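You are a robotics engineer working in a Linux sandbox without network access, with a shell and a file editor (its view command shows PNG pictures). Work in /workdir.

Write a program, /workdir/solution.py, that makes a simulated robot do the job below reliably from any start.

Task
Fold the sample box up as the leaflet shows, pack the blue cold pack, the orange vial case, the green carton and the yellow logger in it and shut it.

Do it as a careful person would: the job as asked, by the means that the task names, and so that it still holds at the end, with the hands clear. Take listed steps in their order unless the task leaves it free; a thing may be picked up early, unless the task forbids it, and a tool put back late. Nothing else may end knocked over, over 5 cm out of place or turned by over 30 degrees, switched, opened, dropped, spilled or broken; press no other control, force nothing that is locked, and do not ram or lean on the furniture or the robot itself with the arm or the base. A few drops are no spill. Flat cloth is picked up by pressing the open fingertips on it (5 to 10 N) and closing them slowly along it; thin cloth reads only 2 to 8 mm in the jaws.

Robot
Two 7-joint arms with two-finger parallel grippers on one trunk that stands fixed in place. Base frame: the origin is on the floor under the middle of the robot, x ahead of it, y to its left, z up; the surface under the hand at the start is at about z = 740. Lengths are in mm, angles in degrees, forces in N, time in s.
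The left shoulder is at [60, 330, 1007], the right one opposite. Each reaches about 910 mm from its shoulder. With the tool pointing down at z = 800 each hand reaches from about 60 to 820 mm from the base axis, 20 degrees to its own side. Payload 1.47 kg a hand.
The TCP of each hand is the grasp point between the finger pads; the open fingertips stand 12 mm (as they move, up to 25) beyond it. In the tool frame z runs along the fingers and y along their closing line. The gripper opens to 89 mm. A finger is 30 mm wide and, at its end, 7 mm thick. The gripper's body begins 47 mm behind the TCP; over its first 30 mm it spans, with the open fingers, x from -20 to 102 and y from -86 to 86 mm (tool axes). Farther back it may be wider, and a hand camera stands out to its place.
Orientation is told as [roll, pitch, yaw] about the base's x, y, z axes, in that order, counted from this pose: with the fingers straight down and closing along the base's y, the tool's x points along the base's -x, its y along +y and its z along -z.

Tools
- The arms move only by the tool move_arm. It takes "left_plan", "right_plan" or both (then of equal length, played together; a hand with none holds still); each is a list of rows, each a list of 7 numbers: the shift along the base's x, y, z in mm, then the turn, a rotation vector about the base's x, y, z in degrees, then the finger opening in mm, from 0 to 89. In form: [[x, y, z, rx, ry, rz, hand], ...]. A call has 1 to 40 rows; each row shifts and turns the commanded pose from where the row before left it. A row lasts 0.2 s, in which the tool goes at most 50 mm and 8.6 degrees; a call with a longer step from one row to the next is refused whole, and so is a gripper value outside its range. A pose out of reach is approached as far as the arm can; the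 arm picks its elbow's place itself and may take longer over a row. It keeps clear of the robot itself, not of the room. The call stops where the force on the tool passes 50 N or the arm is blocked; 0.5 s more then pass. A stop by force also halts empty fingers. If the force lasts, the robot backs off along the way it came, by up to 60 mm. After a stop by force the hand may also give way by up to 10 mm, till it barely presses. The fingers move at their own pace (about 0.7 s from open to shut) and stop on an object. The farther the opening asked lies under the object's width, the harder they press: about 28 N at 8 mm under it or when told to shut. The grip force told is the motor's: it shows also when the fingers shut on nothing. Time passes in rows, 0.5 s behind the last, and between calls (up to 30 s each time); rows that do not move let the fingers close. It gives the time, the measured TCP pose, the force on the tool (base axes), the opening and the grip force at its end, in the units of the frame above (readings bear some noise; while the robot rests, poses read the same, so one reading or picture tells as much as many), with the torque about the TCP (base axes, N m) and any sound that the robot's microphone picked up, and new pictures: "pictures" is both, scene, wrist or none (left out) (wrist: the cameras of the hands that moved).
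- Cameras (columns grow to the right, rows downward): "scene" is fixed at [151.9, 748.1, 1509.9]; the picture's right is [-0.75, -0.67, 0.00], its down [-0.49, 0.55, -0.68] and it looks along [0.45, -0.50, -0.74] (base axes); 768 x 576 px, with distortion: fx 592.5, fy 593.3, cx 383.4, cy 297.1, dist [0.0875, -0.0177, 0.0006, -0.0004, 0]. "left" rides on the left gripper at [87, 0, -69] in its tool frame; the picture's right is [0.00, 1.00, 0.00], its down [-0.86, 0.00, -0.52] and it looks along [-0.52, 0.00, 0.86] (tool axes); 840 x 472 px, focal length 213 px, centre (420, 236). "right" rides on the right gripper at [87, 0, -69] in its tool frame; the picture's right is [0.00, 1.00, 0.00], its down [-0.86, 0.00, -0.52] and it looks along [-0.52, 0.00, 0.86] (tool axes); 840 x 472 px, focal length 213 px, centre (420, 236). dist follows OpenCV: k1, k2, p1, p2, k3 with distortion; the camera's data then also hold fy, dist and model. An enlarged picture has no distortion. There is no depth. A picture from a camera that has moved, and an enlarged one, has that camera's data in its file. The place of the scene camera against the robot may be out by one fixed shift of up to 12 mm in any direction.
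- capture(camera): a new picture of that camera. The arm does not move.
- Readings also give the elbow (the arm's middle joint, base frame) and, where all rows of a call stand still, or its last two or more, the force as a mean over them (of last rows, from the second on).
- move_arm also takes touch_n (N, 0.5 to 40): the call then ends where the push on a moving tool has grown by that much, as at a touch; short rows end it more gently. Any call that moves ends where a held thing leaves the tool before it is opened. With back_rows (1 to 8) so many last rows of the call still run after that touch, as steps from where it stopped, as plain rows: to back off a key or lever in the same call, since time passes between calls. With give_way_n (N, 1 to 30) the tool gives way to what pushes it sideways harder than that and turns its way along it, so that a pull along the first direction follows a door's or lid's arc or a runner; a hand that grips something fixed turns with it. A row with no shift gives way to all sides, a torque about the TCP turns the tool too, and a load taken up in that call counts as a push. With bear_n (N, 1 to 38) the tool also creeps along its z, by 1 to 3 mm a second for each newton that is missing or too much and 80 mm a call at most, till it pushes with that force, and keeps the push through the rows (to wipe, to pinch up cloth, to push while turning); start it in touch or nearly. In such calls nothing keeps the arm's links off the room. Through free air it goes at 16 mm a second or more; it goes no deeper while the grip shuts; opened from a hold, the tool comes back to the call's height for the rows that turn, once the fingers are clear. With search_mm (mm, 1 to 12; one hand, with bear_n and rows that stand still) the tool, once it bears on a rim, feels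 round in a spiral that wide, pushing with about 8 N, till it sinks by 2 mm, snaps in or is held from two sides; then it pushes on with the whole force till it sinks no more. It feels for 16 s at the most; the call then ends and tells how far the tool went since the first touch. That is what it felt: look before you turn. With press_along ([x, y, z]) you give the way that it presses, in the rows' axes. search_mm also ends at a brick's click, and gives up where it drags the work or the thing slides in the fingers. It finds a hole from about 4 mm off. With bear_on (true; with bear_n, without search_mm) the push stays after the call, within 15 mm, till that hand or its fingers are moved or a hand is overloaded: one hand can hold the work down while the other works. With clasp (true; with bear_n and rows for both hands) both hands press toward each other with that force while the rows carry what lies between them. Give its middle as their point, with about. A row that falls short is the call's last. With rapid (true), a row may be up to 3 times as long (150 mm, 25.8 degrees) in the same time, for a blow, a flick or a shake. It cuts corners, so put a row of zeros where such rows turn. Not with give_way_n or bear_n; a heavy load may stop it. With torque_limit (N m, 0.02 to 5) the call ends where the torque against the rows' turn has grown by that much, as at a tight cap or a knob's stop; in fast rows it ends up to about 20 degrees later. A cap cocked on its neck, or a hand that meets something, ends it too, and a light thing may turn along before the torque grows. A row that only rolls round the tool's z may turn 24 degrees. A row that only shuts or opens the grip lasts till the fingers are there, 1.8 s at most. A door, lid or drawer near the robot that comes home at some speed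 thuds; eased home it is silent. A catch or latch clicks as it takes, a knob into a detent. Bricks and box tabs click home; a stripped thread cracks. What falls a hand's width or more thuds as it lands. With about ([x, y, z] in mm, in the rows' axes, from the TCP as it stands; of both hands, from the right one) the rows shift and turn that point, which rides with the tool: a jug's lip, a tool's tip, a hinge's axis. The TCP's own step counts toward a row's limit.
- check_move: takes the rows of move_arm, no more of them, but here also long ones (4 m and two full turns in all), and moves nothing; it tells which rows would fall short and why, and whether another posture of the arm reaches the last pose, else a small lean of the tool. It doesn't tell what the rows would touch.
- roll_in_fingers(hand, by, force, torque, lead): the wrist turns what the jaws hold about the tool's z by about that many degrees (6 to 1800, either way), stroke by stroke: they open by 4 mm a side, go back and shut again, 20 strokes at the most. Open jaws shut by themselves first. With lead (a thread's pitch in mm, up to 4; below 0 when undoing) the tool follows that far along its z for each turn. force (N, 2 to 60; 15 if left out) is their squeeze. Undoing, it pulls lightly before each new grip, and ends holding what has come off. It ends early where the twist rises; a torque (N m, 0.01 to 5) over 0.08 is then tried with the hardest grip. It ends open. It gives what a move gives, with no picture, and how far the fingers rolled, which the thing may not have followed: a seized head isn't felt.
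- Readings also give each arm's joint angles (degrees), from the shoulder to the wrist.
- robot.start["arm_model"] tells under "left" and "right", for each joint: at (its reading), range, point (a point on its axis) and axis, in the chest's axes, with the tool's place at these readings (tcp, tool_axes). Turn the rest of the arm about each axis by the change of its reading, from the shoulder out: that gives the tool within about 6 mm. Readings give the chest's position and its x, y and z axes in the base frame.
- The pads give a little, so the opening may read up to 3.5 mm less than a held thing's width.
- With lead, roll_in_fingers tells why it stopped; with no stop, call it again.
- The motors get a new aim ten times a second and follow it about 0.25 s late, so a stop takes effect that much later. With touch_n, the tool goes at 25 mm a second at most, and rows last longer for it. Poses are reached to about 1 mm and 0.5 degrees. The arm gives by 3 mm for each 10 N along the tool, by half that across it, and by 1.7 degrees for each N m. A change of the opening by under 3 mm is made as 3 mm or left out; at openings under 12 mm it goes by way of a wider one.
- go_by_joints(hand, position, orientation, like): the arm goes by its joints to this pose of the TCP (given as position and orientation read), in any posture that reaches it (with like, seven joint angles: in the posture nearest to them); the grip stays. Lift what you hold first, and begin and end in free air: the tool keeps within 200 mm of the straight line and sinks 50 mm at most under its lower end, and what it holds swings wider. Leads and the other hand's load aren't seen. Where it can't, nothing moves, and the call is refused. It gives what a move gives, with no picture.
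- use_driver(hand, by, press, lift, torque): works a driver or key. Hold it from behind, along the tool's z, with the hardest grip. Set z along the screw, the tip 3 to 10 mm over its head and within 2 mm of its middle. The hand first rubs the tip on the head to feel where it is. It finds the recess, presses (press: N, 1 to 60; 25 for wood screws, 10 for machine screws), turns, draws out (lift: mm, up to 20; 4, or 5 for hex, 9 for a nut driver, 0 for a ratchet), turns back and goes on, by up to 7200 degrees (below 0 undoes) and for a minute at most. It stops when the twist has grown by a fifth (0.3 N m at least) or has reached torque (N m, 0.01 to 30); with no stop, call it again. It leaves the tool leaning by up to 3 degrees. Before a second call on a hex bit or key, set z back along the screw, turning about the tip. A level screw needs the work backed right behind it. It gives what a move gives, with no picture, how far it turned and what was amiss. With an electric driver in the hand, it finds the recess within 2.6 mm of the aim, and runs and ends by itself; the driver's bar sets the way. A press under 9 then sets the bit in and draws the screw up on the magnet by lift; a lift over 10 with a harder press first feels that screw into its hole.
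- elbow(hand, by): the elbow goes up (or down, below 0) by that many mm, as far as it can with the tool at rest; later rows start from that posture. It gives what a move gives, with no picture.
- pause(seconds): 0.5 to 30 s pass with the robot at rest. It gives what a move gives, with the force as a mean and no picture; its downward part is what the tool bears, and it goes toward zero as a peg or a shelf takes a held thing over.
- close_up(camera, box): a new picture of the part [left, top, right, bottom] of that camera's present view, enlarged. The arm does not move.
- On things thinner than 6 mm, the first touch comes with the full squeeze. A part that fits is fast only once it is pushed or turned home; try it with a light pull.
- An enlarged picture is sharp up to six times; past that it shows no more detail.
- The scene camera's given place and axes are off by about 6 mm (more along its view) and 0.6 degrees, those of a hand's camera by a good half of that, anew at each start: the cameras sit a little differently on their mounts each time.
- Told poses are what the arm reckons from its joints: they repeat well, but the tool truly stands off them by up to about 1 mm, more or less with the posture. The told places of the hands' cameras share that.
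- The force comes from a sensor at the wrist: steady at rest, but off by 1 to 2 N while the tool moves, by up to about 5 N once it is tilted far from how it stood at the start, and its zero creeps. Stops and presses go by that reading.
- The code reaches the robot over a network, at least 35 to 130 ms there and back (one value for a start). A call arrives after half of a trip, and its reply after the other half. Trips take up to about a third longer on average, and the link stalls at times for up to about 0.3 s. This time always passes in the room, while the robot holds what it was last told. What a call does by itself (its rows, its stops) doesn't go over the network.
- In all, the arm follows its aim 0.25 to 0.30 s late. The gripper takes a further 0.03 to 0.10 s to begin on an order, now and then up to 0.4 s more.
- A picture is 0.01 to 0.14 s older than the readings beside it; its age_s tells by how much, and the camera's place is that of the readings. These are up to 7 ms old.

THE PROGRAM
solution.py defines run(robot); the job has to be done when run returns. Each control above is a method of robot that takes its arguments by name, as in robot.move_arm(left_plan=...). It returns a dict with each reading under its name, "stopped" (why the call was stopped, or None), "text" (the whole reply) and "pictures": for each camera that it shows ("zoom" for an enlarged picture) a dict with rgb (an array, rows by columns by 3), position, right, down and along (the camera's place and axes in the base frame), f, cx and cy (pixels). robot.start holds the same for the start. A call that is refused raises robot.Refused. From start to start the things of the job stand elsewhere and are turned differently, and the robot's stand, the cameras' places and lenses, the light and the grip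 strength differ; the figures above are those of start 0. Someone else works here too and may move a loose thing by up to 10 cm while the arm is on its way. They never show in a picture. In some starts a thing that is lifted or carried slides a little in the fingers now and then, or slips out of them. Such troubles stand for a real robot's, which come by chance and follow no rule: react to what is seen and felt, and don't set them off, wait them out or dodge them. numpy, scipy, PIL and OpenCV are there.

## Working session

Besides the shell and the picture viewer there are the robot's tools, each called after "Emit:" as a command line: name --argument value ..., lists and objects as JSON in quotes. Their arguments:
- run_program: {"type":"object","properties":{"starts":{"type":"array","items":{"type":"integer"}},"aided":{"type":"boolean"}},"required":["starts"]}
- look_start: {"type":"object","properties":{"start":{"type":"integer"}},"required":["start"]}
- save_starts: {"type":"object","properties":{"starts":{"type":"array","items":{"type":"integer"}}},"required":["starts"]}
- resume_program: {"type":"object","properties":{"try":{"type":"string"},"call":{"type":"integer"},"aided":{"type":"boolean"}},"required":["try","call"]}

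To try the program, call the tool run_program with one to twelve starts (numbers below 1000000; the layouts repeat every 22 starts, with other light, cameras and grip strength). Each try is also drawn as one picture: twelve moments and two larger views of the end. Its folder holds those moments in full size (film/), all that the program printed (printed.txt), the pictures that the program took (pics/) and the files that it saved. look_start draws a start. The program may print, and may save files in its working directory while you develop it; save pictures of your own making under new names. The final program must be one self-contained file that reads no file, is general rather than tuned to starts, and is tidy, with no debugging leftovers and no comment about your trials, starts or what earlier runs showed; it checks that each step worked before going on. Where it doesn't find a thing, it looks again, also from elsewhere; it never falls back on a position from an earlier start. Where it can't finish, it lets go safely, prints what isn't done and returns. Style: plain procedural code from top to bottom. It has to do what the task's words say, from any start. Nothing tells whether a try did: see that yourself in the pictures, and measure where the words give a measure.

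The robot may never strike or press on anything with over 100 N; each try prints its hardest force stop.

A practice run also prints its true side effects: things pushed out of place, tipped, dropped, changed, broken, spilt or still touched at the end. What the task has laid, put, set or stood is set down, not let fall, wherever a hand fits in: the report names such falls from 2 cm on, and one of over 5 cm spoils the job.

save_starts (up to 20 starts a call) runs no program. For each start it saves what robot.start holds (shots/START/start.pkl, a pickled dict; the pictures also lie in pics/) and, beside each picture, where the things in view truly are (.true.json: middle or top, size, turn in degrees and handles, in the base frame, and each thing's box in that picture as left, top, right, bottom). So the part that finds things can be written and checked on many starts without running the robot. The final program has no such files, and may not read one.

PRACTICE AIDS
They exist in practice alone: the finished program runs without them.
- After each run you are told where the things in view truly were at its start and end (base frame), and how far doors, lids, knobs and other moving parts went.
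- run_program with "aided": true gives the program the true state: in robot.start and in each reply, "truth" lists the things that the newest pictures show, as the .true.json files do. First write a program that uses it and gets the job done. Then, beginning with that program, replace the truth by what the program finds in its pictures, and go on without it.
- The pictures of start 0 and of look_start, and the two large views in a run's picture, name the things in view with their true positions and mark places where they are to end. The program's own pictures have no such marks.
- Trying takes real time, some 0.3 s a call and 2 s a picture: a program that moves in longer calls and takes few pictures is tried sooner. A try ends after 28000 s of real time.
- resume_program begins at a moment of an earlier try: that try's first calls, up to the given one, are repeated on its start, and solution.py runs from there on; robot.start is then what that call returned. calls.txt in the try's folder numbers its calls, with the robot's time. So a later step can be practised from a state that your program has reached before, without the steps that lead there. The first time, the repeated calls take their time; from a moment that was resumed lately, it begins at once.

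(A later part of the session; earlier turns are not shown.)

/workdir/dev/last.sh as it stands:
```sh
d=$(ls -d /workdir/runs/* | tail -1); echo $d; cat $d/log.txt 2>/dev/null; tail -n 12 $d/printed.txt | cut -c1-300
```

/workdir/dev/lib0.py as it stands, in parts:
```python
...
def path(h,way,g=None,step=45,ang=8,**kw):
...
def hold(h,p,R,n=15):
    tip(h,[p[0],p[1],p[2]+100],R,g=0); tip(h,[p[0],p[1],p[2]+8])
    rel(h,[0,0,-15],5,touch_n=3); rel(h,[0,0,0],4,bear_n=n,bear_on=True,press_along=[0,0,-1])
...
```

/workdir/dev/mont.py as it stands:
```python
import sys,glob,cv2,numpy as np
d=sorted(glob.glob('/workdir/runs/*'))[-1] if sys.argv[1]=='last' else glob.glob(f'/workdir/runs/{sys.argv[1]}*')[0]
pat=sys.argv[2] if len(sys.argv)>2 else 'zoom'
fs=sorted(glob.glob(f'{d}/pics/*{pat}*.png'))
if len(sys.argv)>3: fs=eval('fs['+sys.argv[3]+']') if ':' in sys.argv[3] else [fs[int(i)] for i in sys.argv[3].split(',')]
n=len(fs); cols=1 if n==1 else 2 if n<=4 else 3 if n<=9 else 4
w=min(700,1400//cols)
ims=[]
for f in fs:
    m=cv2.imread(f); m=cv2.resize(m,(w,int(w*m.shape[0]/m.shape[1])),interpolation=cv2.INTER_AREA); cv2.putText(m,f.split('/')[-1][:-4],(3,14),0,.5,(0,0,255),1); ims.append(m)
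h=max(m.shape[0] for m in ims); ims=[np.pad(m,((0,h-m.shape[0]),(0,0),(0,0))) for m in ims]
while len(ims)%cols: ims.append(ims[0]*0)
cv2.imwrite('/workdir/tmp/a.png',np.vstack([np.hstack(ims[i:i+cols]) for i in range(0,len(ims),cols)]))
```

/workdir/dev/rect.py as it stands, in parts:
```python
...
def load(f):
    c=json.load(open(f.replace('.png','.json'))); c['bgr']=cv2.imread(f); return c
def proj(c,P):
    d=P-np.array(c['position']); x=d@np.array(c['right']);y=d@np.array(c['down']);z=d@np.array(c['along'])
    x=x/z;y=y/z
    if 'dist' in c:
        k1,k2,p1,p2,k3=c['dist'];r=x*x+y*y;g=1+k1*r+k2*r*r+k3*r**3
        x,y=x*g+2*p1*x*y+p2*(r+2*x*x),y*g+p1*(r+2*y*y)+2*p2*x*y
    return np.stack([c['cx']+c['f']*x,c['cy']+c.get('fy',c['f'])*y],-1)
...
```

Emit:
resume_program --try "013_start2" --call 13 --aided true

```text
start 2: the program ran to its end; ended at 321 s after 62 calls; force stops 0; side effects: sendout is still touched; picture: runs/015_start2/film.png
truly, at the start (base frame, mm): sample box middle [575.0, 99.0, 741.0], turned 14.0 degrees; blue cold pack middle [610.0, -240.0, 750.0], turned -127.0 degrees; sample box inside top [575.0, 101.0, 743.0], turned 14.0 degrees; orange vial case middle [466.0, -117.0, 751.0], turned 153.0 degrees; green carton middle [722.0, -162.0, 751.0], turned -172.0 degrees; yellow logger middle [777.0, -251.0, 749.0], turned -8.0 degrees; sample box left back ear middle [425.0, 173.0, 741.0], turned to 0.0 degrees (shut 90.0, open 0.0); sample box left side middle [451.0, 69.0, 741.0], turned to 0.0 degrees (shut 90.0, open 0.0); sample box back wall middle [550.0, 204.0, 741.0], turned to -0.0 degrees (shut 90.0, open 0.0); sample box left lid wing middle [410.0, 280.0, 741.0], turned to 0.0 degrees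 (shut 90.0, open 0.0); sample box lid middle [525.0, 304.0, 741.0], turned to -0.0 degrees (shut 90.0, open 0.0); sample box left front ear middle [477.0, -36.0, 741.0], turned to -0.0 degrees (shut 90.0, open 0.0); sample box front wall middle [601.0, -6.0, 741.0], turned to -0.0 degrees (shut 90.0, open 0.0); sample box wall top middle [609.0, -35.0, 741.0], turned to -0.0 degrees (shut 90.0, open 0.0); sample box right back ear middle [674.0, 234.0, 741.0], turned to 0.0 degrees (shut 90.0, open 0.0); sample box lid flap middle [501.0, 400.0, 741.0], turned to 0.0 degrees (shut 90.0, open 0.0)
truly, at the end (base frame, mm): sample box middle [582.0, 103.0, 741.0], turned 14.0 degrees; blue cold pack middle [610.0, -240.0, 750.0], turned -127.0 degrees; sample box inside top [582.0, 105.0, 743.0], turned 14.0 degrees; orange vial case middle [466.0, -117.0, 751.0], turned 153.0 degrees; green carton middle [722.0, -162.0, 751.0], turned -172.0 degrees; yellow logger middle [777.0, -251.0, 749.0], turned -8.0 degrees; sample box left side middle [487.0, 80.0, 768.0], turned to 96.3 degrees (shut 90.0, open 0.0); sample box right side middle [707.0, 134.0, 742.0], turned to 0.0 degrees (shut 90.0, open 0.0); sample box left front ear middle [490.0, -21.0, 770.0], turned to -45.2 degrees (shut 90.0, open 0.0); sample box right front ear middle [732.0, 29.0, 742.0], turned to -0.0 degrees (shut 90.0, open 0.0); sample box front wall middle [608.0, -2.0, 742.0], turned to 0.0 degrees (shut 90.0, open 0.0); sample box left back ear middle [443.0, 171.0, 770.0], turned to -45.2 degrees (shut 90.0, open 0.0); sample box wall top middle [615.0, -31.0, 742.0], turned to -0.0 degrees (shut 90.0, open 0.0); sample box right back ear middle [681.0, 238.0, 742.0], turned to 0.0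 degrees (shut 90.0, open 0.0); sample box back wall middle [557.0, 208.0, 741.0], turned to 0.0 degrees (shut 90.0, open 0.0); sample box inner wall middle [622.0, -59.0, 742.0], turned to 0.0 degrees (shut 90.0, open 0.0)
truly, parts that move: sample box left back ear turns from 90 (shut) to 0 (open) degrees: 0 at the start, -78.9 to 0 on the way, -45.2 at the end; sample box left side turns from 90 (shut) to 0 (open) degrees: 0 at the start, 0 to 161.4 on the way, 96.3 at the end; sample box back wall turns from 90 (shut) to 0 (open) degrees: -0 at the start, -0 to -0 on the way, 0 at the end; sample box left lid wing turns from 90 (shut) to 0 (open) degrees: 0 at the start, 0 to 0 on the way, 0 at the end; sample box lid turns from 90 (shut) to 0 (open) degrees: -0 at the start, -0 to -0 on the way, -0 at the end; sample box left front ear turns from 90 (shut) to 0 (open) degrees: -0 at the start, -78.9 to -0 on the way, -45.2 at the end; sample box front wall turns from 90 (shut) to 0 (open) degrees: -0 at the start, -0 to -0 on the way, 0 at the end; sample box wall top turns from 90 (shut) to 0 (open) degrees: -0 at the start, -0 to -0 on the way, -0 at the end
```

```bash
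cd /workdir; sh dev/last.sh
```

```text
/workdir/runs/015_start2
lift l tip [-134.   -10.4   27.2] F [-0.  -0.1  0. ] {} (0, 0, 1, 14, 0)   
  rel l tip [-158.9   -9.9   27.5] F [ 0.1 -0.1  0. ] {} (0, 0, 1, 14, 0)   
lift l tip [-141.5   -9.9   26.9] F [ 0.1 -0.   0. ] {L side: 3} (0, 1, 1, 14, 0)   
  rel l tip [-166.6  -10.2   27.5] F [ 0.   0.  -0.4] {L side: 3} (0, 1, 1, 14, 0)   
lift l tip [-145.5   -9.3   25.1] F [-6.2 -0.2 -1.3] {L side: 31} (1, 0, 1, 14, 0)   
  rel l tip [-165.2  -10.    27.6] F [-0.1  0.1  0.1] {L side: 10} (1, 0, 1, 14, 0)   
lift l tip [-129.5   -9.    38. ] F [-3.  -0.6 -2.4] {L side: 58} (0, 0, 1, 14, 0)   
  rel l tip [-152.6   -9.2   40.5] F [0.2 0.3 0.1] {L side: 26} (0, 0, 1, 14, 0)   
a90 l tip [-102.9  -10.1   41.4] F [-3.2  0.2  0.9] {L side: 88} (0, 0, 1, 14, 0)   
  rel 43.4 10s 43.4
a90 l tip [-102.   -10.7   39.9] F [-3.1  0.1  1. ] {L side: 89} (0, 0, 1, 14, 0)   
  waited l tip [-101.8  -10.8   39.9] F [-2.9 -0.1  1. ] {L side: 89} (0, 0, 1, 14, 0)   
  rel 51.9 10s 51.9
a120 l tip [-83.9 -10.5  36.8] F [-3.4  0.   1.9] {L side: 116} (0, 0, 1, 14, 0)   
  rel 59.1 10s 59.1
a120 l tip [-84.2 -10.9  36.2] F [-2.3 -0.   1.9] {L side: 116} (0, 0, 1, 14, 0)   
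  rel 61.7 10s 61.7
a150 l tip [-70.7 -10.7  26. ] F [-7.4  3.6  9.6] {L side: 140, L f ear: -10, L b ear: -10} (0, 0, 1, 14, 0)   
  rel 73.2 10s 73.2
a170 l tip [-66.6 -10.5  19.9] F [-12.8   6.5  21.9] {L side: 151, L f ear: -42, L b ear: -42} (0, 0, 1, 14, 0)   
  rel 83.8 10s 83.8
a180 l tip [-64.2  -9.8  13.7] F [-12.1   7.9  23.8] {L side: 161, L f ear: -78, L b ear: -78} (0, 0, 1, 14, 0)   
  rel 90.2 10s 90.1
a180 l tip [-63.9 -10.4  14. ] F [-10.7   7.5  22.8] {L side: 161, L f ear: -78, L b ear: -78} (0, 0, 1, 14, 0)   
  waited l tip [-63.5 -10.8  13.9] F [-10.2   6.7  22.2] {L side: 161, L f ear: -78, L b ear: -78} (1, 0, 1, 14, 0)   
  rel 96.3 10s 96.3
  40s 96.3
70s l tip [-145.5   -9.4    2.6] F [ 0.2  0.1 -0.2] {L side: 96, L f ear: -45, L b ear: -45} (0, 0, 1, 14, 0)   
```

```bash
cd /workdir
python3 -c "
import sys; sys.path.insert(0,'dev')
from rect import *
ims=[]
X,Y=np.meshgrid(np.arange(1150,200,-4.),np.arange(750,-550,-4.),indexing='ij')
P=np.stack([X,Y,740+0*X],-1)
for i in range(20):
    out=np.zeros(X.shape+(3,),np.uint8)
    for cam in ['scene','left']:
        c=load(f'shots/{i}/pics/000_{cam}.png'); uv=proj(c,P).astype(np.float32)
        m=cv2.remap(c['bgr'],uv[...,0],uv[...,1],cv2.INTER_LINEAR)
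        ok=(uv[...,0]>0)&(uv[...,1]>0)&(uv[...,0]<c['bgr'].shape[1])&(uv[...,1]<(576 if cam=='scene' else 270))
        out[ok]=m[ok]
    for x in range(300,1150,100): out[(1150-x)//4,::3]=(0,0,255) if x==500 else (255,255,0)
    for y in range(-500,750,100): out[::3,(750-y)//4]=(0,0,255) if y==0 else (255,255,0)
    cv2.putText(out,str(i),(5,25),0,0.8,(0,0,255),2); ims.append(out)
cv2.imwrite('tmp/a.png',np.vstack([np.hstack(ims[4*j:4*j+4]) for j in range(5)]))
"
```

```text
(no output)
```

View /workdir/tmp/a.png

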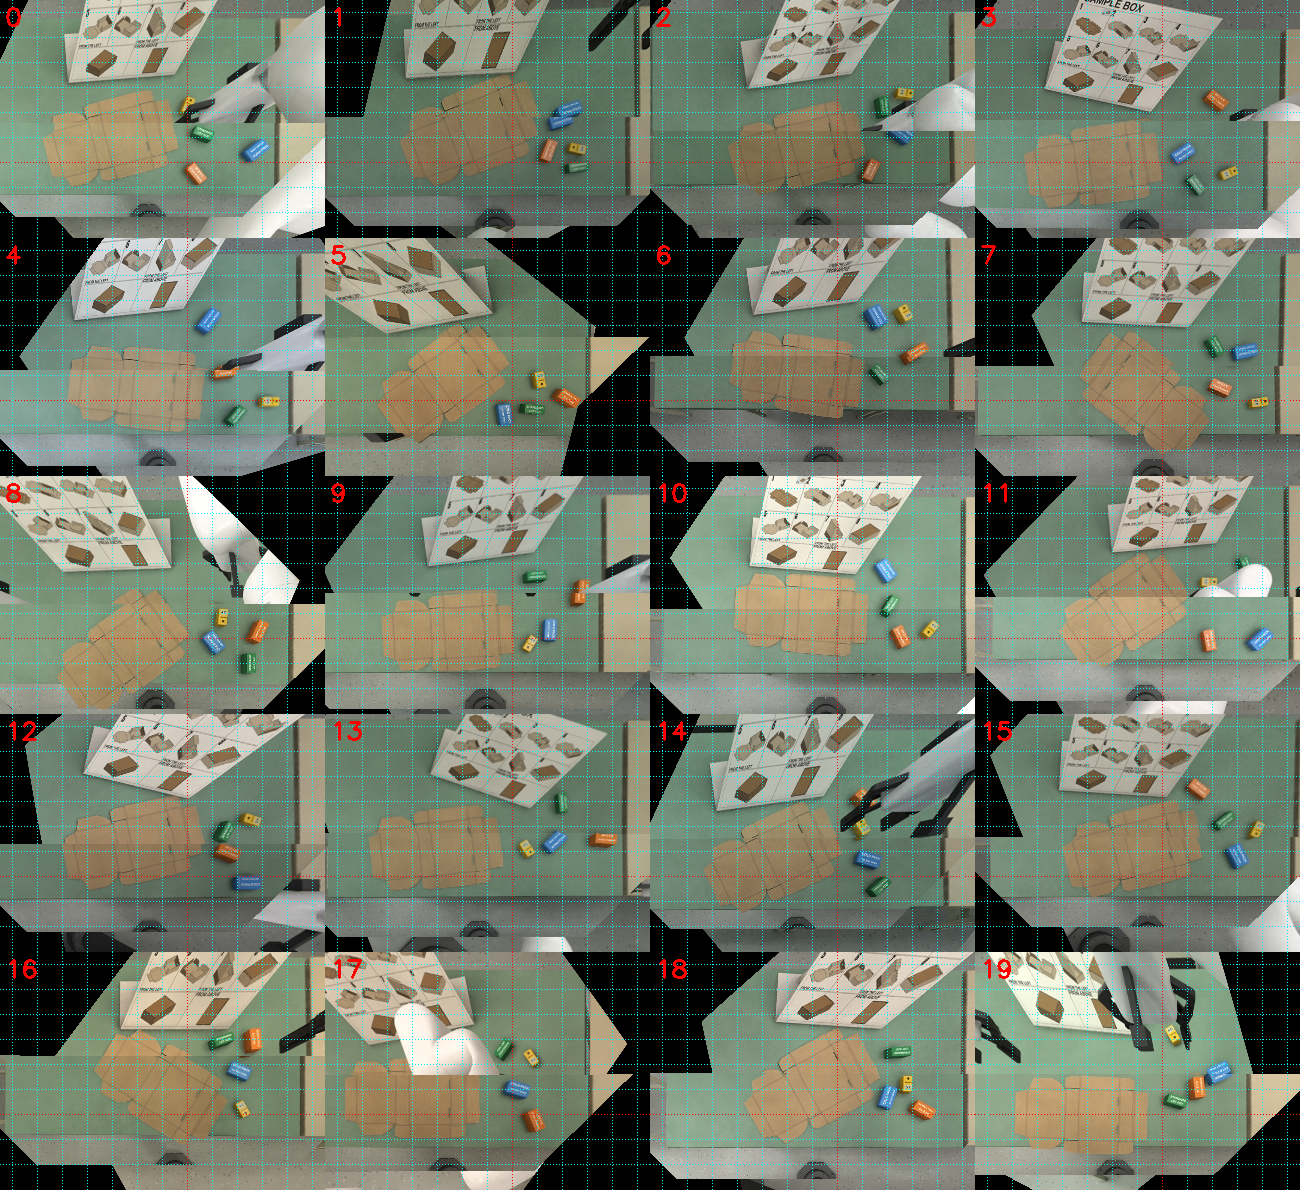

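```bash
cd /workdir
cat > dev/geo.py <<'EOF'
import numpy as np, pickle
from scipy.spatial.transform import Rotation as Rot
from scipy.spatial import cKDTree
from scipy.optimize import least_squares
R0=np.diag([-1.,1,-1])
def rv(v): return Rot.from_rotvec(np.array(v,float),degrees=True).as_matrix()
def tool(yaw,lean=(0,0)): return rv([-lean[1],lean[0],0])@rv([0,0,yaw])@R0   # lean: where the wrist leans to (deg along x,y)
def tipz(g): return float(np.interp(g,[0,20,45,60,70,89],[25,25,23,20.5,18,12]))
def boxpts(lo,hi,s=7):
    ax=[np.linspace(a,b,max(2,int((b-a)/s)+1)) for a,b in zip(lo,hi)]
    G=np.stack(np.meshgrid(*ax,indexing='ij'),-1).reshape(-1,3)
    return G[((G==lo)|(G==hi)).any(1)]
def hand(g):
    t=tipz(g); k=np.interp(g,[0,45,89],[52,70,86]); kz=np.interp(g,[0,45,89],[-45,-52,-70]); P=[]
    for s in(1,-1):
        f=[boxpts([-16,g/2,t-11],[16,g/2+7,t],4),boxpts([-16,g/2,t-48],[16,g/2+14,t-11],5),boxpts([-10,k-15,kz-10],[10,k,kz+8]),boxpts([-10,(k+g/2)/2-8,(kz+t-45)/2-5],[10,(k+g/2)/2+12,(kz+t-45)/2+10])]
        P+=[x*[1,s,1] for x in f]
    P+=[boxpts([-28,-52,-90],[28,52,-47]),boxpts([-37,-52,-155],[37,52,-90]),boxpts([-58,-25,-120],[-30,25,-82]),boxpts([74,-15,-98],[106,15,-65]),boxpts([35,-6,-128],[80,6,-90])]
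    a=np.linspace(0,6.28,30)
    P+=[np.stack([47*np.cos(a),47*np.sin(a),z+0*a],1) for z in range(-290,-150,10)]
    return np.vstack(P)
def place(g,q,p,R): return (hand(g)-np.array(q,float))@R.T+np.array(p,float)
def dist(A,B): return cKDTree(A).query(B)[0].min()
M=pickle.load(open('/workdir/shots/0/start.pkl','rb'))['arm_model']
def fk(h,J):
    m=M[h]; R=np.eye(3); t=np.zeros(3); pts=[]
    for i in range(7):
        a=np.array(m['axis'][i]);p=np.array(m['point'][i]); pts.append(R@p+t+[0,0,1007])
        Ri=rv(a/np.linalg.norm(a)*(J[i]-m['at'][i])); t=R@(p-Ri@p)+t; R=R@Ri
    return R@m['tcp']+t+[0,0,1007],R@np.array(m['tool_axes']).T,np.array(pts)
def ik(h,p,R,yaw):
    s=1 if h=='left' else -1; az=np.degrees(np.arctan2(p[1]-330*s,p[0]-60))
    J0=np.array([-s*az,20,0,100,0,60,(s*(yaw-az))%360-180])
    lo,hi=np.array(M[h]['range']).T
    def f(J):
        a,B,_=fk(h,J); return np.r_[a-p,Rot.from_matrix(B@R.T).as_rotvec()*300,0.02*J[2]]
    r=least_squares(f,np.clip(J0,lo+1,hi-1),bounds=(lo,hi)); return r.x.round(),np.linalg.norm(r.fun[:6]).round(1)
EOF
python3 -c "
import sys; sys.path.insert(0,'dev')
from geo import *
np.set_printoptions(suppress=True,precision=0)
# worker L at end of a side over-fold (near side, 135 deg), pad at u=-75,z=30 ; wing 175deg pad at -66,z=7
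for name,g,pu,pz in [('side',55,-75,30),('wing',50,-66,7)]:
  for vL,leanL in [(0,0),(30,0),(30,15),(50,0)]:
    RL=tool(270,(-4,leanL)); s=np.sign((RL[:,1])[0]); A=place(g,[0,-s*g/2,tipz(g)],[pu,vL,pz],RL)
    out=[]
    for gR,uR,vR,yawR,leanR in [(0,45,0,-90,(0,-30)),(0,45,-25,-90,(0,-30)),(0,45,-10,-180,(0,-30)),(50,25,-30,-90,(0,-30)),(50,25,-45,-90,(0,-30)),(50,0,-50,-90,(0,-35)),(50,25,-30,-135,(-21,-21))]:
        B=place(gR,[0,0,tipz(gR)],[uR,vR,10],tool(yawR,leanR)); out.append(round(dist(A,B)))
    print(name,vL,leanL,out)
for xc,yc in [(425,100),(425,260),(500,220),(580,100),(580,150)]:
    print(xc,yc)
    for nm,h,p,yaw,lean in [('Lnear','left',(-127,30,21),270,(-4,0)),('Lfar','left',(127,30,21),270,(4,0)),('Rhold','right',(25,-55,32),-90,(0,-30)),('Rlid','right',(25,-115+180,32),-90,(0,-30)),('Rear','right',(120,-120,45),-180,(-10,-10)),('Rroll','right',(0,-60,45),-180,(0,0))]:
        J,e=ik(h,np.array([xc,yc,740.])+p,tool(yaw,lean),yaw); print('  ',nm,J,e,end='')
    print()
"
```

```text
side 0 0 [2, 11, 4, 3, 7, 3, 1]
side 30 0 [10, 17, 19, 13, 13, 8, 2]
side 30 15 [17, 30, 30, 17, 28, 22, 19]
side 50 0 [15, 27, 29, 14, 19, 16, 6]
wing 0 0 [2, 9, 1, 3, 8, 2, 1]
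wing 30 0 [14, 27, 13, 8, 8, 7, 0]
wing 30 15 [27, 28, 28, 11, 24, 21, 11]
wing 50 0 [24, 28, 26, 8, 13, 12, 5]
425 100
   Lnear [ 40.  -3.   0. 164.  -9.  16. 139.] 0.0   Lfar [ 22.  31.  -0. 110.   2.  43. 110.] 0.0   Rhold [  41.   25.    0.  123.   65.   25. -108.] 0.0   Rlid [ 50.  37.   0. 106.  56.  23. -90.] 0.0   Rear [ 32.  28.   0. 117.   8.  22.  25.] 0.0   Rroll [ 45.  25.  -0. 117.   0.  39.  45.] 0.0
425 260
   Lnear [  9. -16.   0. 178.  -3.  14. 102.] 0.0   Lfar [  5.  26.   0. 119.   1.  39.  94.] 0.0   Rhold [ 52.  41.   0.  99.  51.  23. -82.] 0.0   Rlid [ 57.  58.   0.  70.  33.  30. -59.] 0.0   Rear [44. 43.  0. 90.  0. 33. 44.] 0.0   Rroll [55. 46.  0. 81. -0. 53. 55.] 0.0
500 220
   Lnear [ 14.  -1.   0. 162.  -4.  15. 108.] 0.0   Lfar [ 8. 38. -0. 98.  1. 48. 97.] 0.0   Rhold [ 43.  45.   0.  92.  47.  30. -85.] 0.0   Rlid [ 49.  62.   0.  63.  33.  37. -64.] 0.0   Rear [37. 49.  0. 79.  3. 38. 35.] 0.0   Rroll [48. 49.  0. 75. -0. 56. 48.] 0.0
580 100
   Lnear [ 27.  15.  -0. 138.  -5.  23. 122.] 0.0   Lfar [ 17.  60.   0.  59.   1.  65. 106.] 0.0   Rhold [ 29.  44.   0.  92.  45.  38. -96.] 0.0   Rlid [ 37.  56.   0.  71.  38.  40. -80.] 0.0   Rear [25. 51.  0. 76.  8. 40. 20.] 0.0   Rroll [35. 45.  0. 83. -0. 53. 35.] 0.0
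580 150
   Lnear [ 21.  13.   0. 143.  -4.  21. 115.] 0.0   Lfar [ 13.  56.  -0.  65.   1.  62. 102.] 0.0   Rhold [ 33.  48.   0.  85.  43.  38. -90.] 0.0   Rlid [ 40.  65.   0.  57.  34.  43. -72.] 0.0   Rear [28. 56.  0. 67.  6. 44. 25.] 0.0   Rroll [39. 51.  0. 71. -0. 58. 39.] 0.0
```

```bash
cd /workdir; ls -la . dev; cat dev/lib0.py
```

```text
.:
total 44
drwxr-xr-x  8 agent agent 4096 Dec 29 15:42 .
drwxr-xr-x 22 root  root  4096 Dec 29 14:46 ..
drwxr-xr-x  2 agent agent 4096 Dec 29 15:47 dev
drwxr-xr-x  2 agent agent 4096 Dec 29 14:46 pics
drwxr-xr-x 15 agent agent 4096 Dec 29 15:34 runs
drwxr-xr-x 26 agent agent 4096 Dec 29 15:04 shots
-rw-r--r--  1 agent agent 6910 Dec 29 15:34 solution.py
drwxr-xr-x  3 agent agent 4096 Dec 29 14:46 start0
drwxr-xr-x  2 agent agent 4096 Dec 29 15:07 tmp

dev:
total 36
drwxr-xr-x 2 agent agent 4096 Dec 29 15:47 .
drwxr-xr-x 8 agent agent 4096 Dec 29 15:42 ..
-rw-r--r-- 1 agent agent 1440 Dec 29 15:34 e.py
-rw-r--r-- 1 agent agent 2275 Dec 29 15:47 geo.py
-rw-r--r-- 1 agent agent  115 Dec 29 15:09 last.sh
-rw-r--r-- 1 agent agent 5470 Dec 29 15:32 lib0.py
-rw-r--r-- 1 agent agent  884 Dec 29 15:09 mont.py
-rw-r--r-- 1 agent agent 1396 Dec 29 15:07 rect.py
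import numpy as np, cv2, time, os
from scipy.spatial.transform import Rotation as Rot
np.set_printoptions(precision=1, suppress=True, linewidth=200)
R0=np.diag([-1.,1,-1])
S={}
def ori2R(o): return Rot.from_euler('xyz',o,degrees=True).as_matrix()@R0
def R2ori(R): return Rot.from_matrix(R@R0).as_euler('xyz',degrees=True)
def rv(v): return Rot.from_rotvec(np.array(v,float),degrees=True).as_matrix()
def upd(r):
    for k,v in r.items():
        if k!='pictures': S[k]=v
    return r
def init(robot):
    global RB
    RB=robot; upd(robot.start)
    S['grip']={h:round(min(89,S[h+'_grip_width']+0.2)) if S[h+'_grip_width']>3 else 0 for h in('left','right')}
def pose(h): return np.array(S[h+'_position']),ori2R(S[h+'_orientation'])
def rows_to(p0,Ra,p1,Rb,g,step=45,ang=8):
    d=np.array(p1)-p0; w=Rot.from_matrix(Rb@Ra.T).as_rotvec(degrees=True)
    n=max(1,int(np.ceil(max(np.linalg.norm(d)/step,np.linalg.norm(w)/ang))))
    return [[*(d/n),*(w/n),g]]*n
def path(h,way,g=None,step=45,ang=8,**kw):
    if g is not None: S['grip'][h]=g
    p,R=pose(h); rows=[]
    for q,Q in way:
        Q=R if Q is None else Q
        rows+=rows_to(p,R,q,Q,S['grip'][h],step,ang); p,R=np.array(q,float),Q
    rows=[[float(x) for x in r] for r in rows]
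    for i in range(0,len(rows),40):
        r=upd(RB.move_arm(**{h+'_plan':rows[i:i+40]},**kw))
        if r['stopped']: break
    return r
def go(h,p,R=None,**kw): return path(h,[(p,R)],**kw)
def show(tag,h):
    print(tag,h,'t',S['t'],'p',S[h+'_position'],'o',S[h+'_orientation'],'F',S[h+'_ft_force'],'g',S[h+'_grip_width'],'J',S[h+'_joint angles'],'stop',S['stopped'])
LOG=open('log.txt','w')
def log(*a): print(*a,file=LOG,flush=True)
def show(tag,h):
    log(tag,h[0],'t',S['t'],'tip',tipb(h),'F',BR.T@np.array(S[h+'_ft_force']),'g',S[h+'_grip_width'],'J',np.array(S[h+'_joint angles']).round().astype(int),'stop',S['stopped'])
BO=np.zeros(3);BR=np.eye(3)
def truthbox():
    global BO,BR
    T={t['name']:t for t in S['truth']}
    b=T['sample box']; BO=np.array([*b['centre'][:2],740.]); BR=rv([0,0,b['yaw']])
def angles(tag=''):
    T={t['name']:t for t in S['truth']}
    log('   ',tag,{n[11:]:t['now'] for n,t in T.items() if 'now' in t and abs(t['now'])>0.5},[(t['centre'],t['yaw'],t['tilt']) for n,t in T.items() if n=='sample box'])
TIP=25.
def tipb(h):
    p,R=pose(h); return BR.T@(p+R[:,2]*TIP-BO)
def W(p,R):
    Q=BR@R
    return BO+BR@np.array(p,float)-Q[:,2]*TIP,Q
def tip(h,p,R=None,**kw):
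    if R is None: R=BR.T@pose(h)[1]
    return go(h,*W(p,R),**kw)
def tips(h,ps,R=None,**kw):
    if R is None: R=BR.T@pose(h)[1]
    return path(h,[W(p,R) for p in ps],**kw)
def rel(h,d,n=1,**kw):
    d=BR@np.array(d,float)/n
    return upd(RB.move_arm(**{h+'_plan':[[*map(float,d),0,0,0,S['grip'][h]]]*n},**kw))
def zoom(P,r=110,cam='scene'):
    c=RB.start['pictures'].get(cam) or CAM
    d=BO+BR@np.array(P)-np.array(c['position']);z=d@c['along'];x=c['cx']+c['f']*(d@c['right'])/z;y=c['cy']+c['f']*(d@c['down'])/z
    w=r*c['f']/z
    return upd(RB.close_up(camera=cam,box=[int(max(0,x-w*4/3)),int(max(0,y-w)),int(min(768,x+w*4/3)),int(min(576,y+w))]))
def show(tag,h,J=False):
    T={t['name']:t for t in S.get('truth',[])}
    A={n[11:].replace('left','L').replace('right','R').replace('back','b').replace('front','f'):int(t['now']) for n,t in T.items() if 'now' in t and abs(t['now'])>0.5}
    b=T.get('sample box'); bb=(*(BR.T@(np.array(b['centre'])-BO)).round().astype(int).tolist(),int(b['yaw']),int(b['tilt'])) if b else ''
    log(tag,h[0],'tip',tipb(h),'F',BR.T@np.array(S[h+'_ft_force']),str(A).replace("'",''),bb,np.array(S[h+'_joint angles']).round().astype(int) if J else '',('STOP '+S['stopped'][:60]) if S['stopped'] else '', [l for l in S['text'].split('\n') if 'sound' in l or 'click' in l] or '')
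def resume_init(robot,o,yaw):
    global BO,BR,CAM
    init(robot); BO=np.array([*o,740.]); BR=rv([0,0,yaw]); CAM=upd(robot.capture(camera='scene'))['pictures']['scene']
def arc(h,a0,a1,n,d,r=52,**kw):
    A=np.radians(np.linspace(a0,a1,n+1)); P=np.outer(r*(1-np.cos(A)),d)+np.outer(r*np.sin(A),[0,0,1])
    rows=[[*map(float,BR@x),0,0,0,S['grip'][h]] for x in np.diff(P,axis=0)]
    return upd(RB.move_arm(**{h+'_plan':rows},**kw))
def tipz(g): return np.interp(g,[0,20,45,70,89],[25,25,23,18,12])
def pt(h,q,p,R,**kw):
    """put tool point q at box point p"""
    Q=BR@R
    return go(h,BO+BR@np.array(p,float)-Q@np.array(q,float),Q,**kw)
def ptb(h,q):
    p,R=pose(h); return BR.T@(p+R@np.array(q,float)-BO)
def hold(h,p,R,n=15):
    tip(h,[p[0],p[1],p[2]+100],R,g=0); tip(h,[p[0],p[1],p[2]+8])
    rel(h,[0,0,-15],5,touch_n=3); rel(h,[0,0,0],4,bear_n=n,bear_on=True,press_along=[0,0,-1])
Q={'left':[0,0,25],'right':[0,0,25]}
def tipb(h): return ptb(h,Q[h])
def qpath(h,q,ps,R,**kw):
    Qm=BR@R
    return path(h,[(BO+BR@np.array(p,float)-Qm@np.array(q,float),Qm) for p in ps],**kw)
def sidept(a,d=14,L=52.5,inter=1.5):
    """finger lower edge in (outward, z) from the hinge, for flap angle a"""
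    A=np.radians(a)
    if a<=90: return np.array([L*np.cos(A)+1.5*np.sin(A)-inter,max(1.,1.5+L*np.sin(A)-d)])
    r=L-d
    return np.array([r*np.cos(A)+1.5*np.sin(A),1.5+r*np.sin(A)-1.5*np.cos(A)])
def ang(n): return [t['now'] for t in S['truth'] if t['name']=='sample box '+n][0]
def wzoom(h,q,w=35):
    d=np.array(q)-[87,0,-69]; z=d@[-.52,0,.856]; x=420+213*d[1]/z; y=236+213*(d@[-.856,0,-.52])/z
    return upd(RB.close_up(camera=h,box=[int(x-2*w),int(y-w*1.125),int(x+2*w),int(y+w*1.125)]))
```

```bash
cd /workdir; cat dev/e.py; cat dev/geo.py; cat dev/rect.py; cat dev/mont.py; cat dev/last.sh; ls runs* 2>/dev/null | head -40
```

```text
def run(robot):
    resume_init(robot,(581,103),14); v=-10
    g=89
    R=rv([0,-3,0])@ori2R([0,0,90])
    Q['left']=q=[0,g/2,tipz(g)]
    for k in range(5):
        zoom([-130,0,0]); truthbox()
        pt('left',q,[-158,v,60],R,g=g); pt('left',q,[-158,v,8],R)
        rel('left',[0,0,-20],8,touch_n=2)
        pa=list(BR@[1,0,0])
        rel('left',[0,0,-0.3],5,bear_n=7,press_along=pa)
        arc('left',0,32 if ang('left side')<4 else 50,12,[1,0,0],bear_n=8,press_along=pa); show('lift','left')
        rel('left',[-25,0,0],2); show('  rel','left')
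        if ang('left side')>12: break
    else: return
    truthbox()
    P=lambda a:(lambda s:[-101.5-s[0],v,s[1]])(sidept(a))
    pt('left',q,[-175,v,70],R); R=ori2R([0,0,0]);Q['left']=q=[-16,0,25]
    pt('left',q,[-160,v,70],R,g=0); pt('left',q,[-160,v,2],R)
    a0=15
    for a1,wait in ((90,0),(90,20),(120,0),(120,0),(150,0),(170,0),(180,0),(180,20)):
        qpath('left',q,[P(a) for a in np.arange(a0,a1+1,5)],R,step=10); show(f'a{a1}','left')
        if wait: upd(robot.pause(seconds=wait)); show('  waited','left')
        if a1==180 and wait: zoom([-100,0,0])
        qpath('left',q,[P(a) for a in np.arange(a1,25,-10)],R,step=20); a=ang('left side')
        upd(robot.pause(seconds=10)); log('  rel',a,'10s',ang('left side'))
        a0=30
    upd(robot.pause(seconds=30)); log('  40s',ang('left side'))
    upd(robot.pause(seconds=30)); zoom([-100,0,0]); show('70s','left')
import numpy as np, pickle
from scipy.spatial.transform import Rotation as Rot
from scipy.spatial import cKDTree
from scipy.optimize import least_squares
R0=np.diag([-1.,1,-1])
def rv(v): return Rot.from_rotvec(np.array(v,float),degrees=True).as_matrix()
def tool(yaw,lean=(0,0)): return rv([-lean[1],lean[0],0])@rv([0,0,yaw])@R0   # lean: where the wrist leans to (deg along x,y)
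def tipz(g): return float(np.interp(g,[0,20,45,60,70,89],[25,25,23,20.5,18,12]))
def boxpts(lo,hi,s=7):
    ax=[np.linspace(a,b,max(2,int((b-a)/s)+1)) for a,b in zip(lo,hi)]
    G=np.stack(np.meshgrid(*ax,indexing='ij'),-1).reshape(-1,3)
    return G[((G==lo)|(G==hi)).any(1)]
def hand(g):
    t=tipz(g); k=np.interp(g,[0,45,89],[52,70,86]); kz=np.interp(g,[0,45,89],[-45,-52,-70]); P=[]
    for s in(1,-1):
        f=[boxpts([-16,g/2,t-11],[16,g/2+7,t],4),boxpts([-16,g/2,t-48],[16,g/2+14,t-11],5),boxpts([-10,k-15,kz-10],[10,k,kz+8]),boxpts([-10,(k+g/2)/2-8,(kz+t-45)/2-5],[10,(k+g/2)/2+12,(kz+t-45)/2+10])]
        P+=[x*[1,s,1] for x in f]
    P+=[boxpts([-28,-52,-90],[28,52,-47]),boxpts([-37,-52,-155],[37,52,-90]),boxpts([-58,-25,-120],[-30,25,-82]),boxpts([74,-15,-98],[106,15,-65]),boxpts([35,-6,-128],[80,6,-90])]
    a=np.linspace(0,6.28,30)
    P+=[np.stack([47*np.cos(a),47*np.sin(a),z+0*a],1) for z in range(-290,-150,10)]
    return np.vstack(P)
def place(g,q,p,R): return (hand(g)-np.array(q,float))@R.T+np.array(p,float)
def dist(A,B): return cKDTree(A).query(B)[0].min()
M=pickle.load(open('/workdir/shots/0/start.pkl','rb'))['arm_model']
def fk(h,J):
    m=M[h]; R=np.eye(3); t=np.zeros(3); pts=[]
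    for i in range(7):
        a=np.array(m['axis'][i]);p=np.array(m['point'][i]); pts.append(R@p+t+[0,0,1007])
        Ri=rv(a/np.linalg.norm(a)*(J[i]-m['at'][i])); t=R@(p-Ri@p)+t; R=R@Ri
    return R@m['tcp']+t+[0,0,1007],R@np.array(m['tool_axes']).T,np.array(pts)
def ik(h,p,R,yaw):
    s=1 if h=='left' else -1; az=np.degrees(np.arctan2(p[1]-330*s,p[0]-60))
    J0=np.array([-s*az,20,0,100,0,60,(s*(yaw-az))%360-180])
    lo,hi=np.array(M[h]['range']).T
    def f(J):
        a,B,_=fk(h,J); return np.r_[a-p,Rot.from_matrix(B@R.T).as_rotvec()*300,0.02*J[2]]
    r=least_squares(f,np.clip(J0,lo+1,hi-1),bounds=(lo,hi)); return r.x.round(),np.linalg.norm(r.fun[:6]).round(1)
import numpy as np,cv2,json
def load(f):
    c=json.load(open(f.replace('.png','.json'))); c['bgr']=cv2.imread(f); return c
def proj(c,P):
    d=P-np.array(c['position']); x=d@np.array(c['right']);y=d@np.array(c['down']);z=d@np.array(c['along'])
    x=x/z;y=y/z
    if 'dist' in c:
        k1,k2,p1,p2,k3=c['dist'];r=x*x+y*y;g=1+k1*r+k2*r*r+k3*r**3
        x,y=x*g+2*p1*x*y+p2*(r+2*x*x),y*g+p1*(r+2*y*y)+2*p2*x*y
    return np.stack([c['cx']+c['f']*x,c['cy']+c.get('fy',c['f'])*y],-1)
def rect(c,o,a,b,ar,br,s,grid=10):
    A,B=np.meshgrid(np.arange(ar[0],ar[1],1/s),np.arange(br[0],br[1],1/s))
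    uv=proj(c,np.array(o)+A[...,None]*np.array(a)+B[...,None]*np.array(b)).astype(np.float32)
    im=cv2.remap(c['bgr'],uv[...,0],uv[...,1],cv2.INTER_CUBIC)
    ov=im.copy()
    for x in range(int(np.ceil(ar[0]/grid))*grid,ar[1],grid):
        cv2.line(ov,(int((x-ar[0])*s),0),(int((x-ar[0])*s),9999),(0,0,255) if x%50==0 else (255,255,0),1)
    for y in range(int(np.ceil(br[0]/grid))*grid,br[1],grid):
        cv2.line(ov,(0,int((y-br[0])*s)),(9999,int((y-br[0])*s)),(0,0,255) if y%50==0 else (255,255,0),1)
    im=cv2.addWeighted(im,.75,ov,.25,0)
    for x in range(int(np.ceil(ar[0]/50))*50,ar[1],50): cv2.putText(im,str(x),(int((x-ar[0])*s),12),0,.45,(0,0,255),1)
    for y in range(int(np.ceil(br[0]/50))*50,br[1],50): cv2.putText(im,str(y),(0,int((y-br[0])*s)),0,.45,(0,0,255),1)
    return im
import sys,glob,cv2,numpy as np
d=sorted(glob.glob('/workdir/runs/*'))[-1] if sys.argv[1]=='last' else glob.glob(f'/workdir/runs/{sys.argv[1]}*')[0]
pat=sys.argv[2] if len(sys.argv)>2 else 'zoom'
fs=sorted(glob.glob(f'{d}/pics/*{pat}*.png'))
if len(sys.argv)>3: fs=eval('fs['+sys.argv[3]+']') if ':' in sys.argv[3] else [fs[int(i)] for i in sys.argv[3].split(',')]
n=len(fs); cols=1 if n==1 else 2 if n<=4 else 3 if n<=9 else 4
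w=min(700,1400//cols)
ims=[]
for f in fs:
    m=cv2.imread(f); m=cv2.resize(m,(w,int(w*m.shape[0]/m.shape[1])),interpolation=cv2.INTER_AREA); cv2.putText(m,f.split('/')[-1][:-4],(3,14),0,.5,(0,0,255),1); ims.append(m)
h=max(m.shape[0] for m in ims); ims=[np.pad(m,((0,h-m.shape[0]),(0,0),(0,0))) for m in ims]
while len(ims)%cols: ims.append(ims[0]*0)
cv2.imwrite('/workdir/tmp/a.png',np.vstack([np.hstack(ims[i:i+cols]) for i in range(0,len(ims),cols)]))
d=$(ls -d /workdir/runs/* | tail -1); echo $d; cat $d/log.txt 2>/dev/null; tail -n 12 $d/printed.txt | cut -c1-300
002_start0
003_start0
005_start0
006_start0
007_start4
008_start4
009_start2
010_start2
011_start2
012_start2
013_start2
014_start2
015_start2
```

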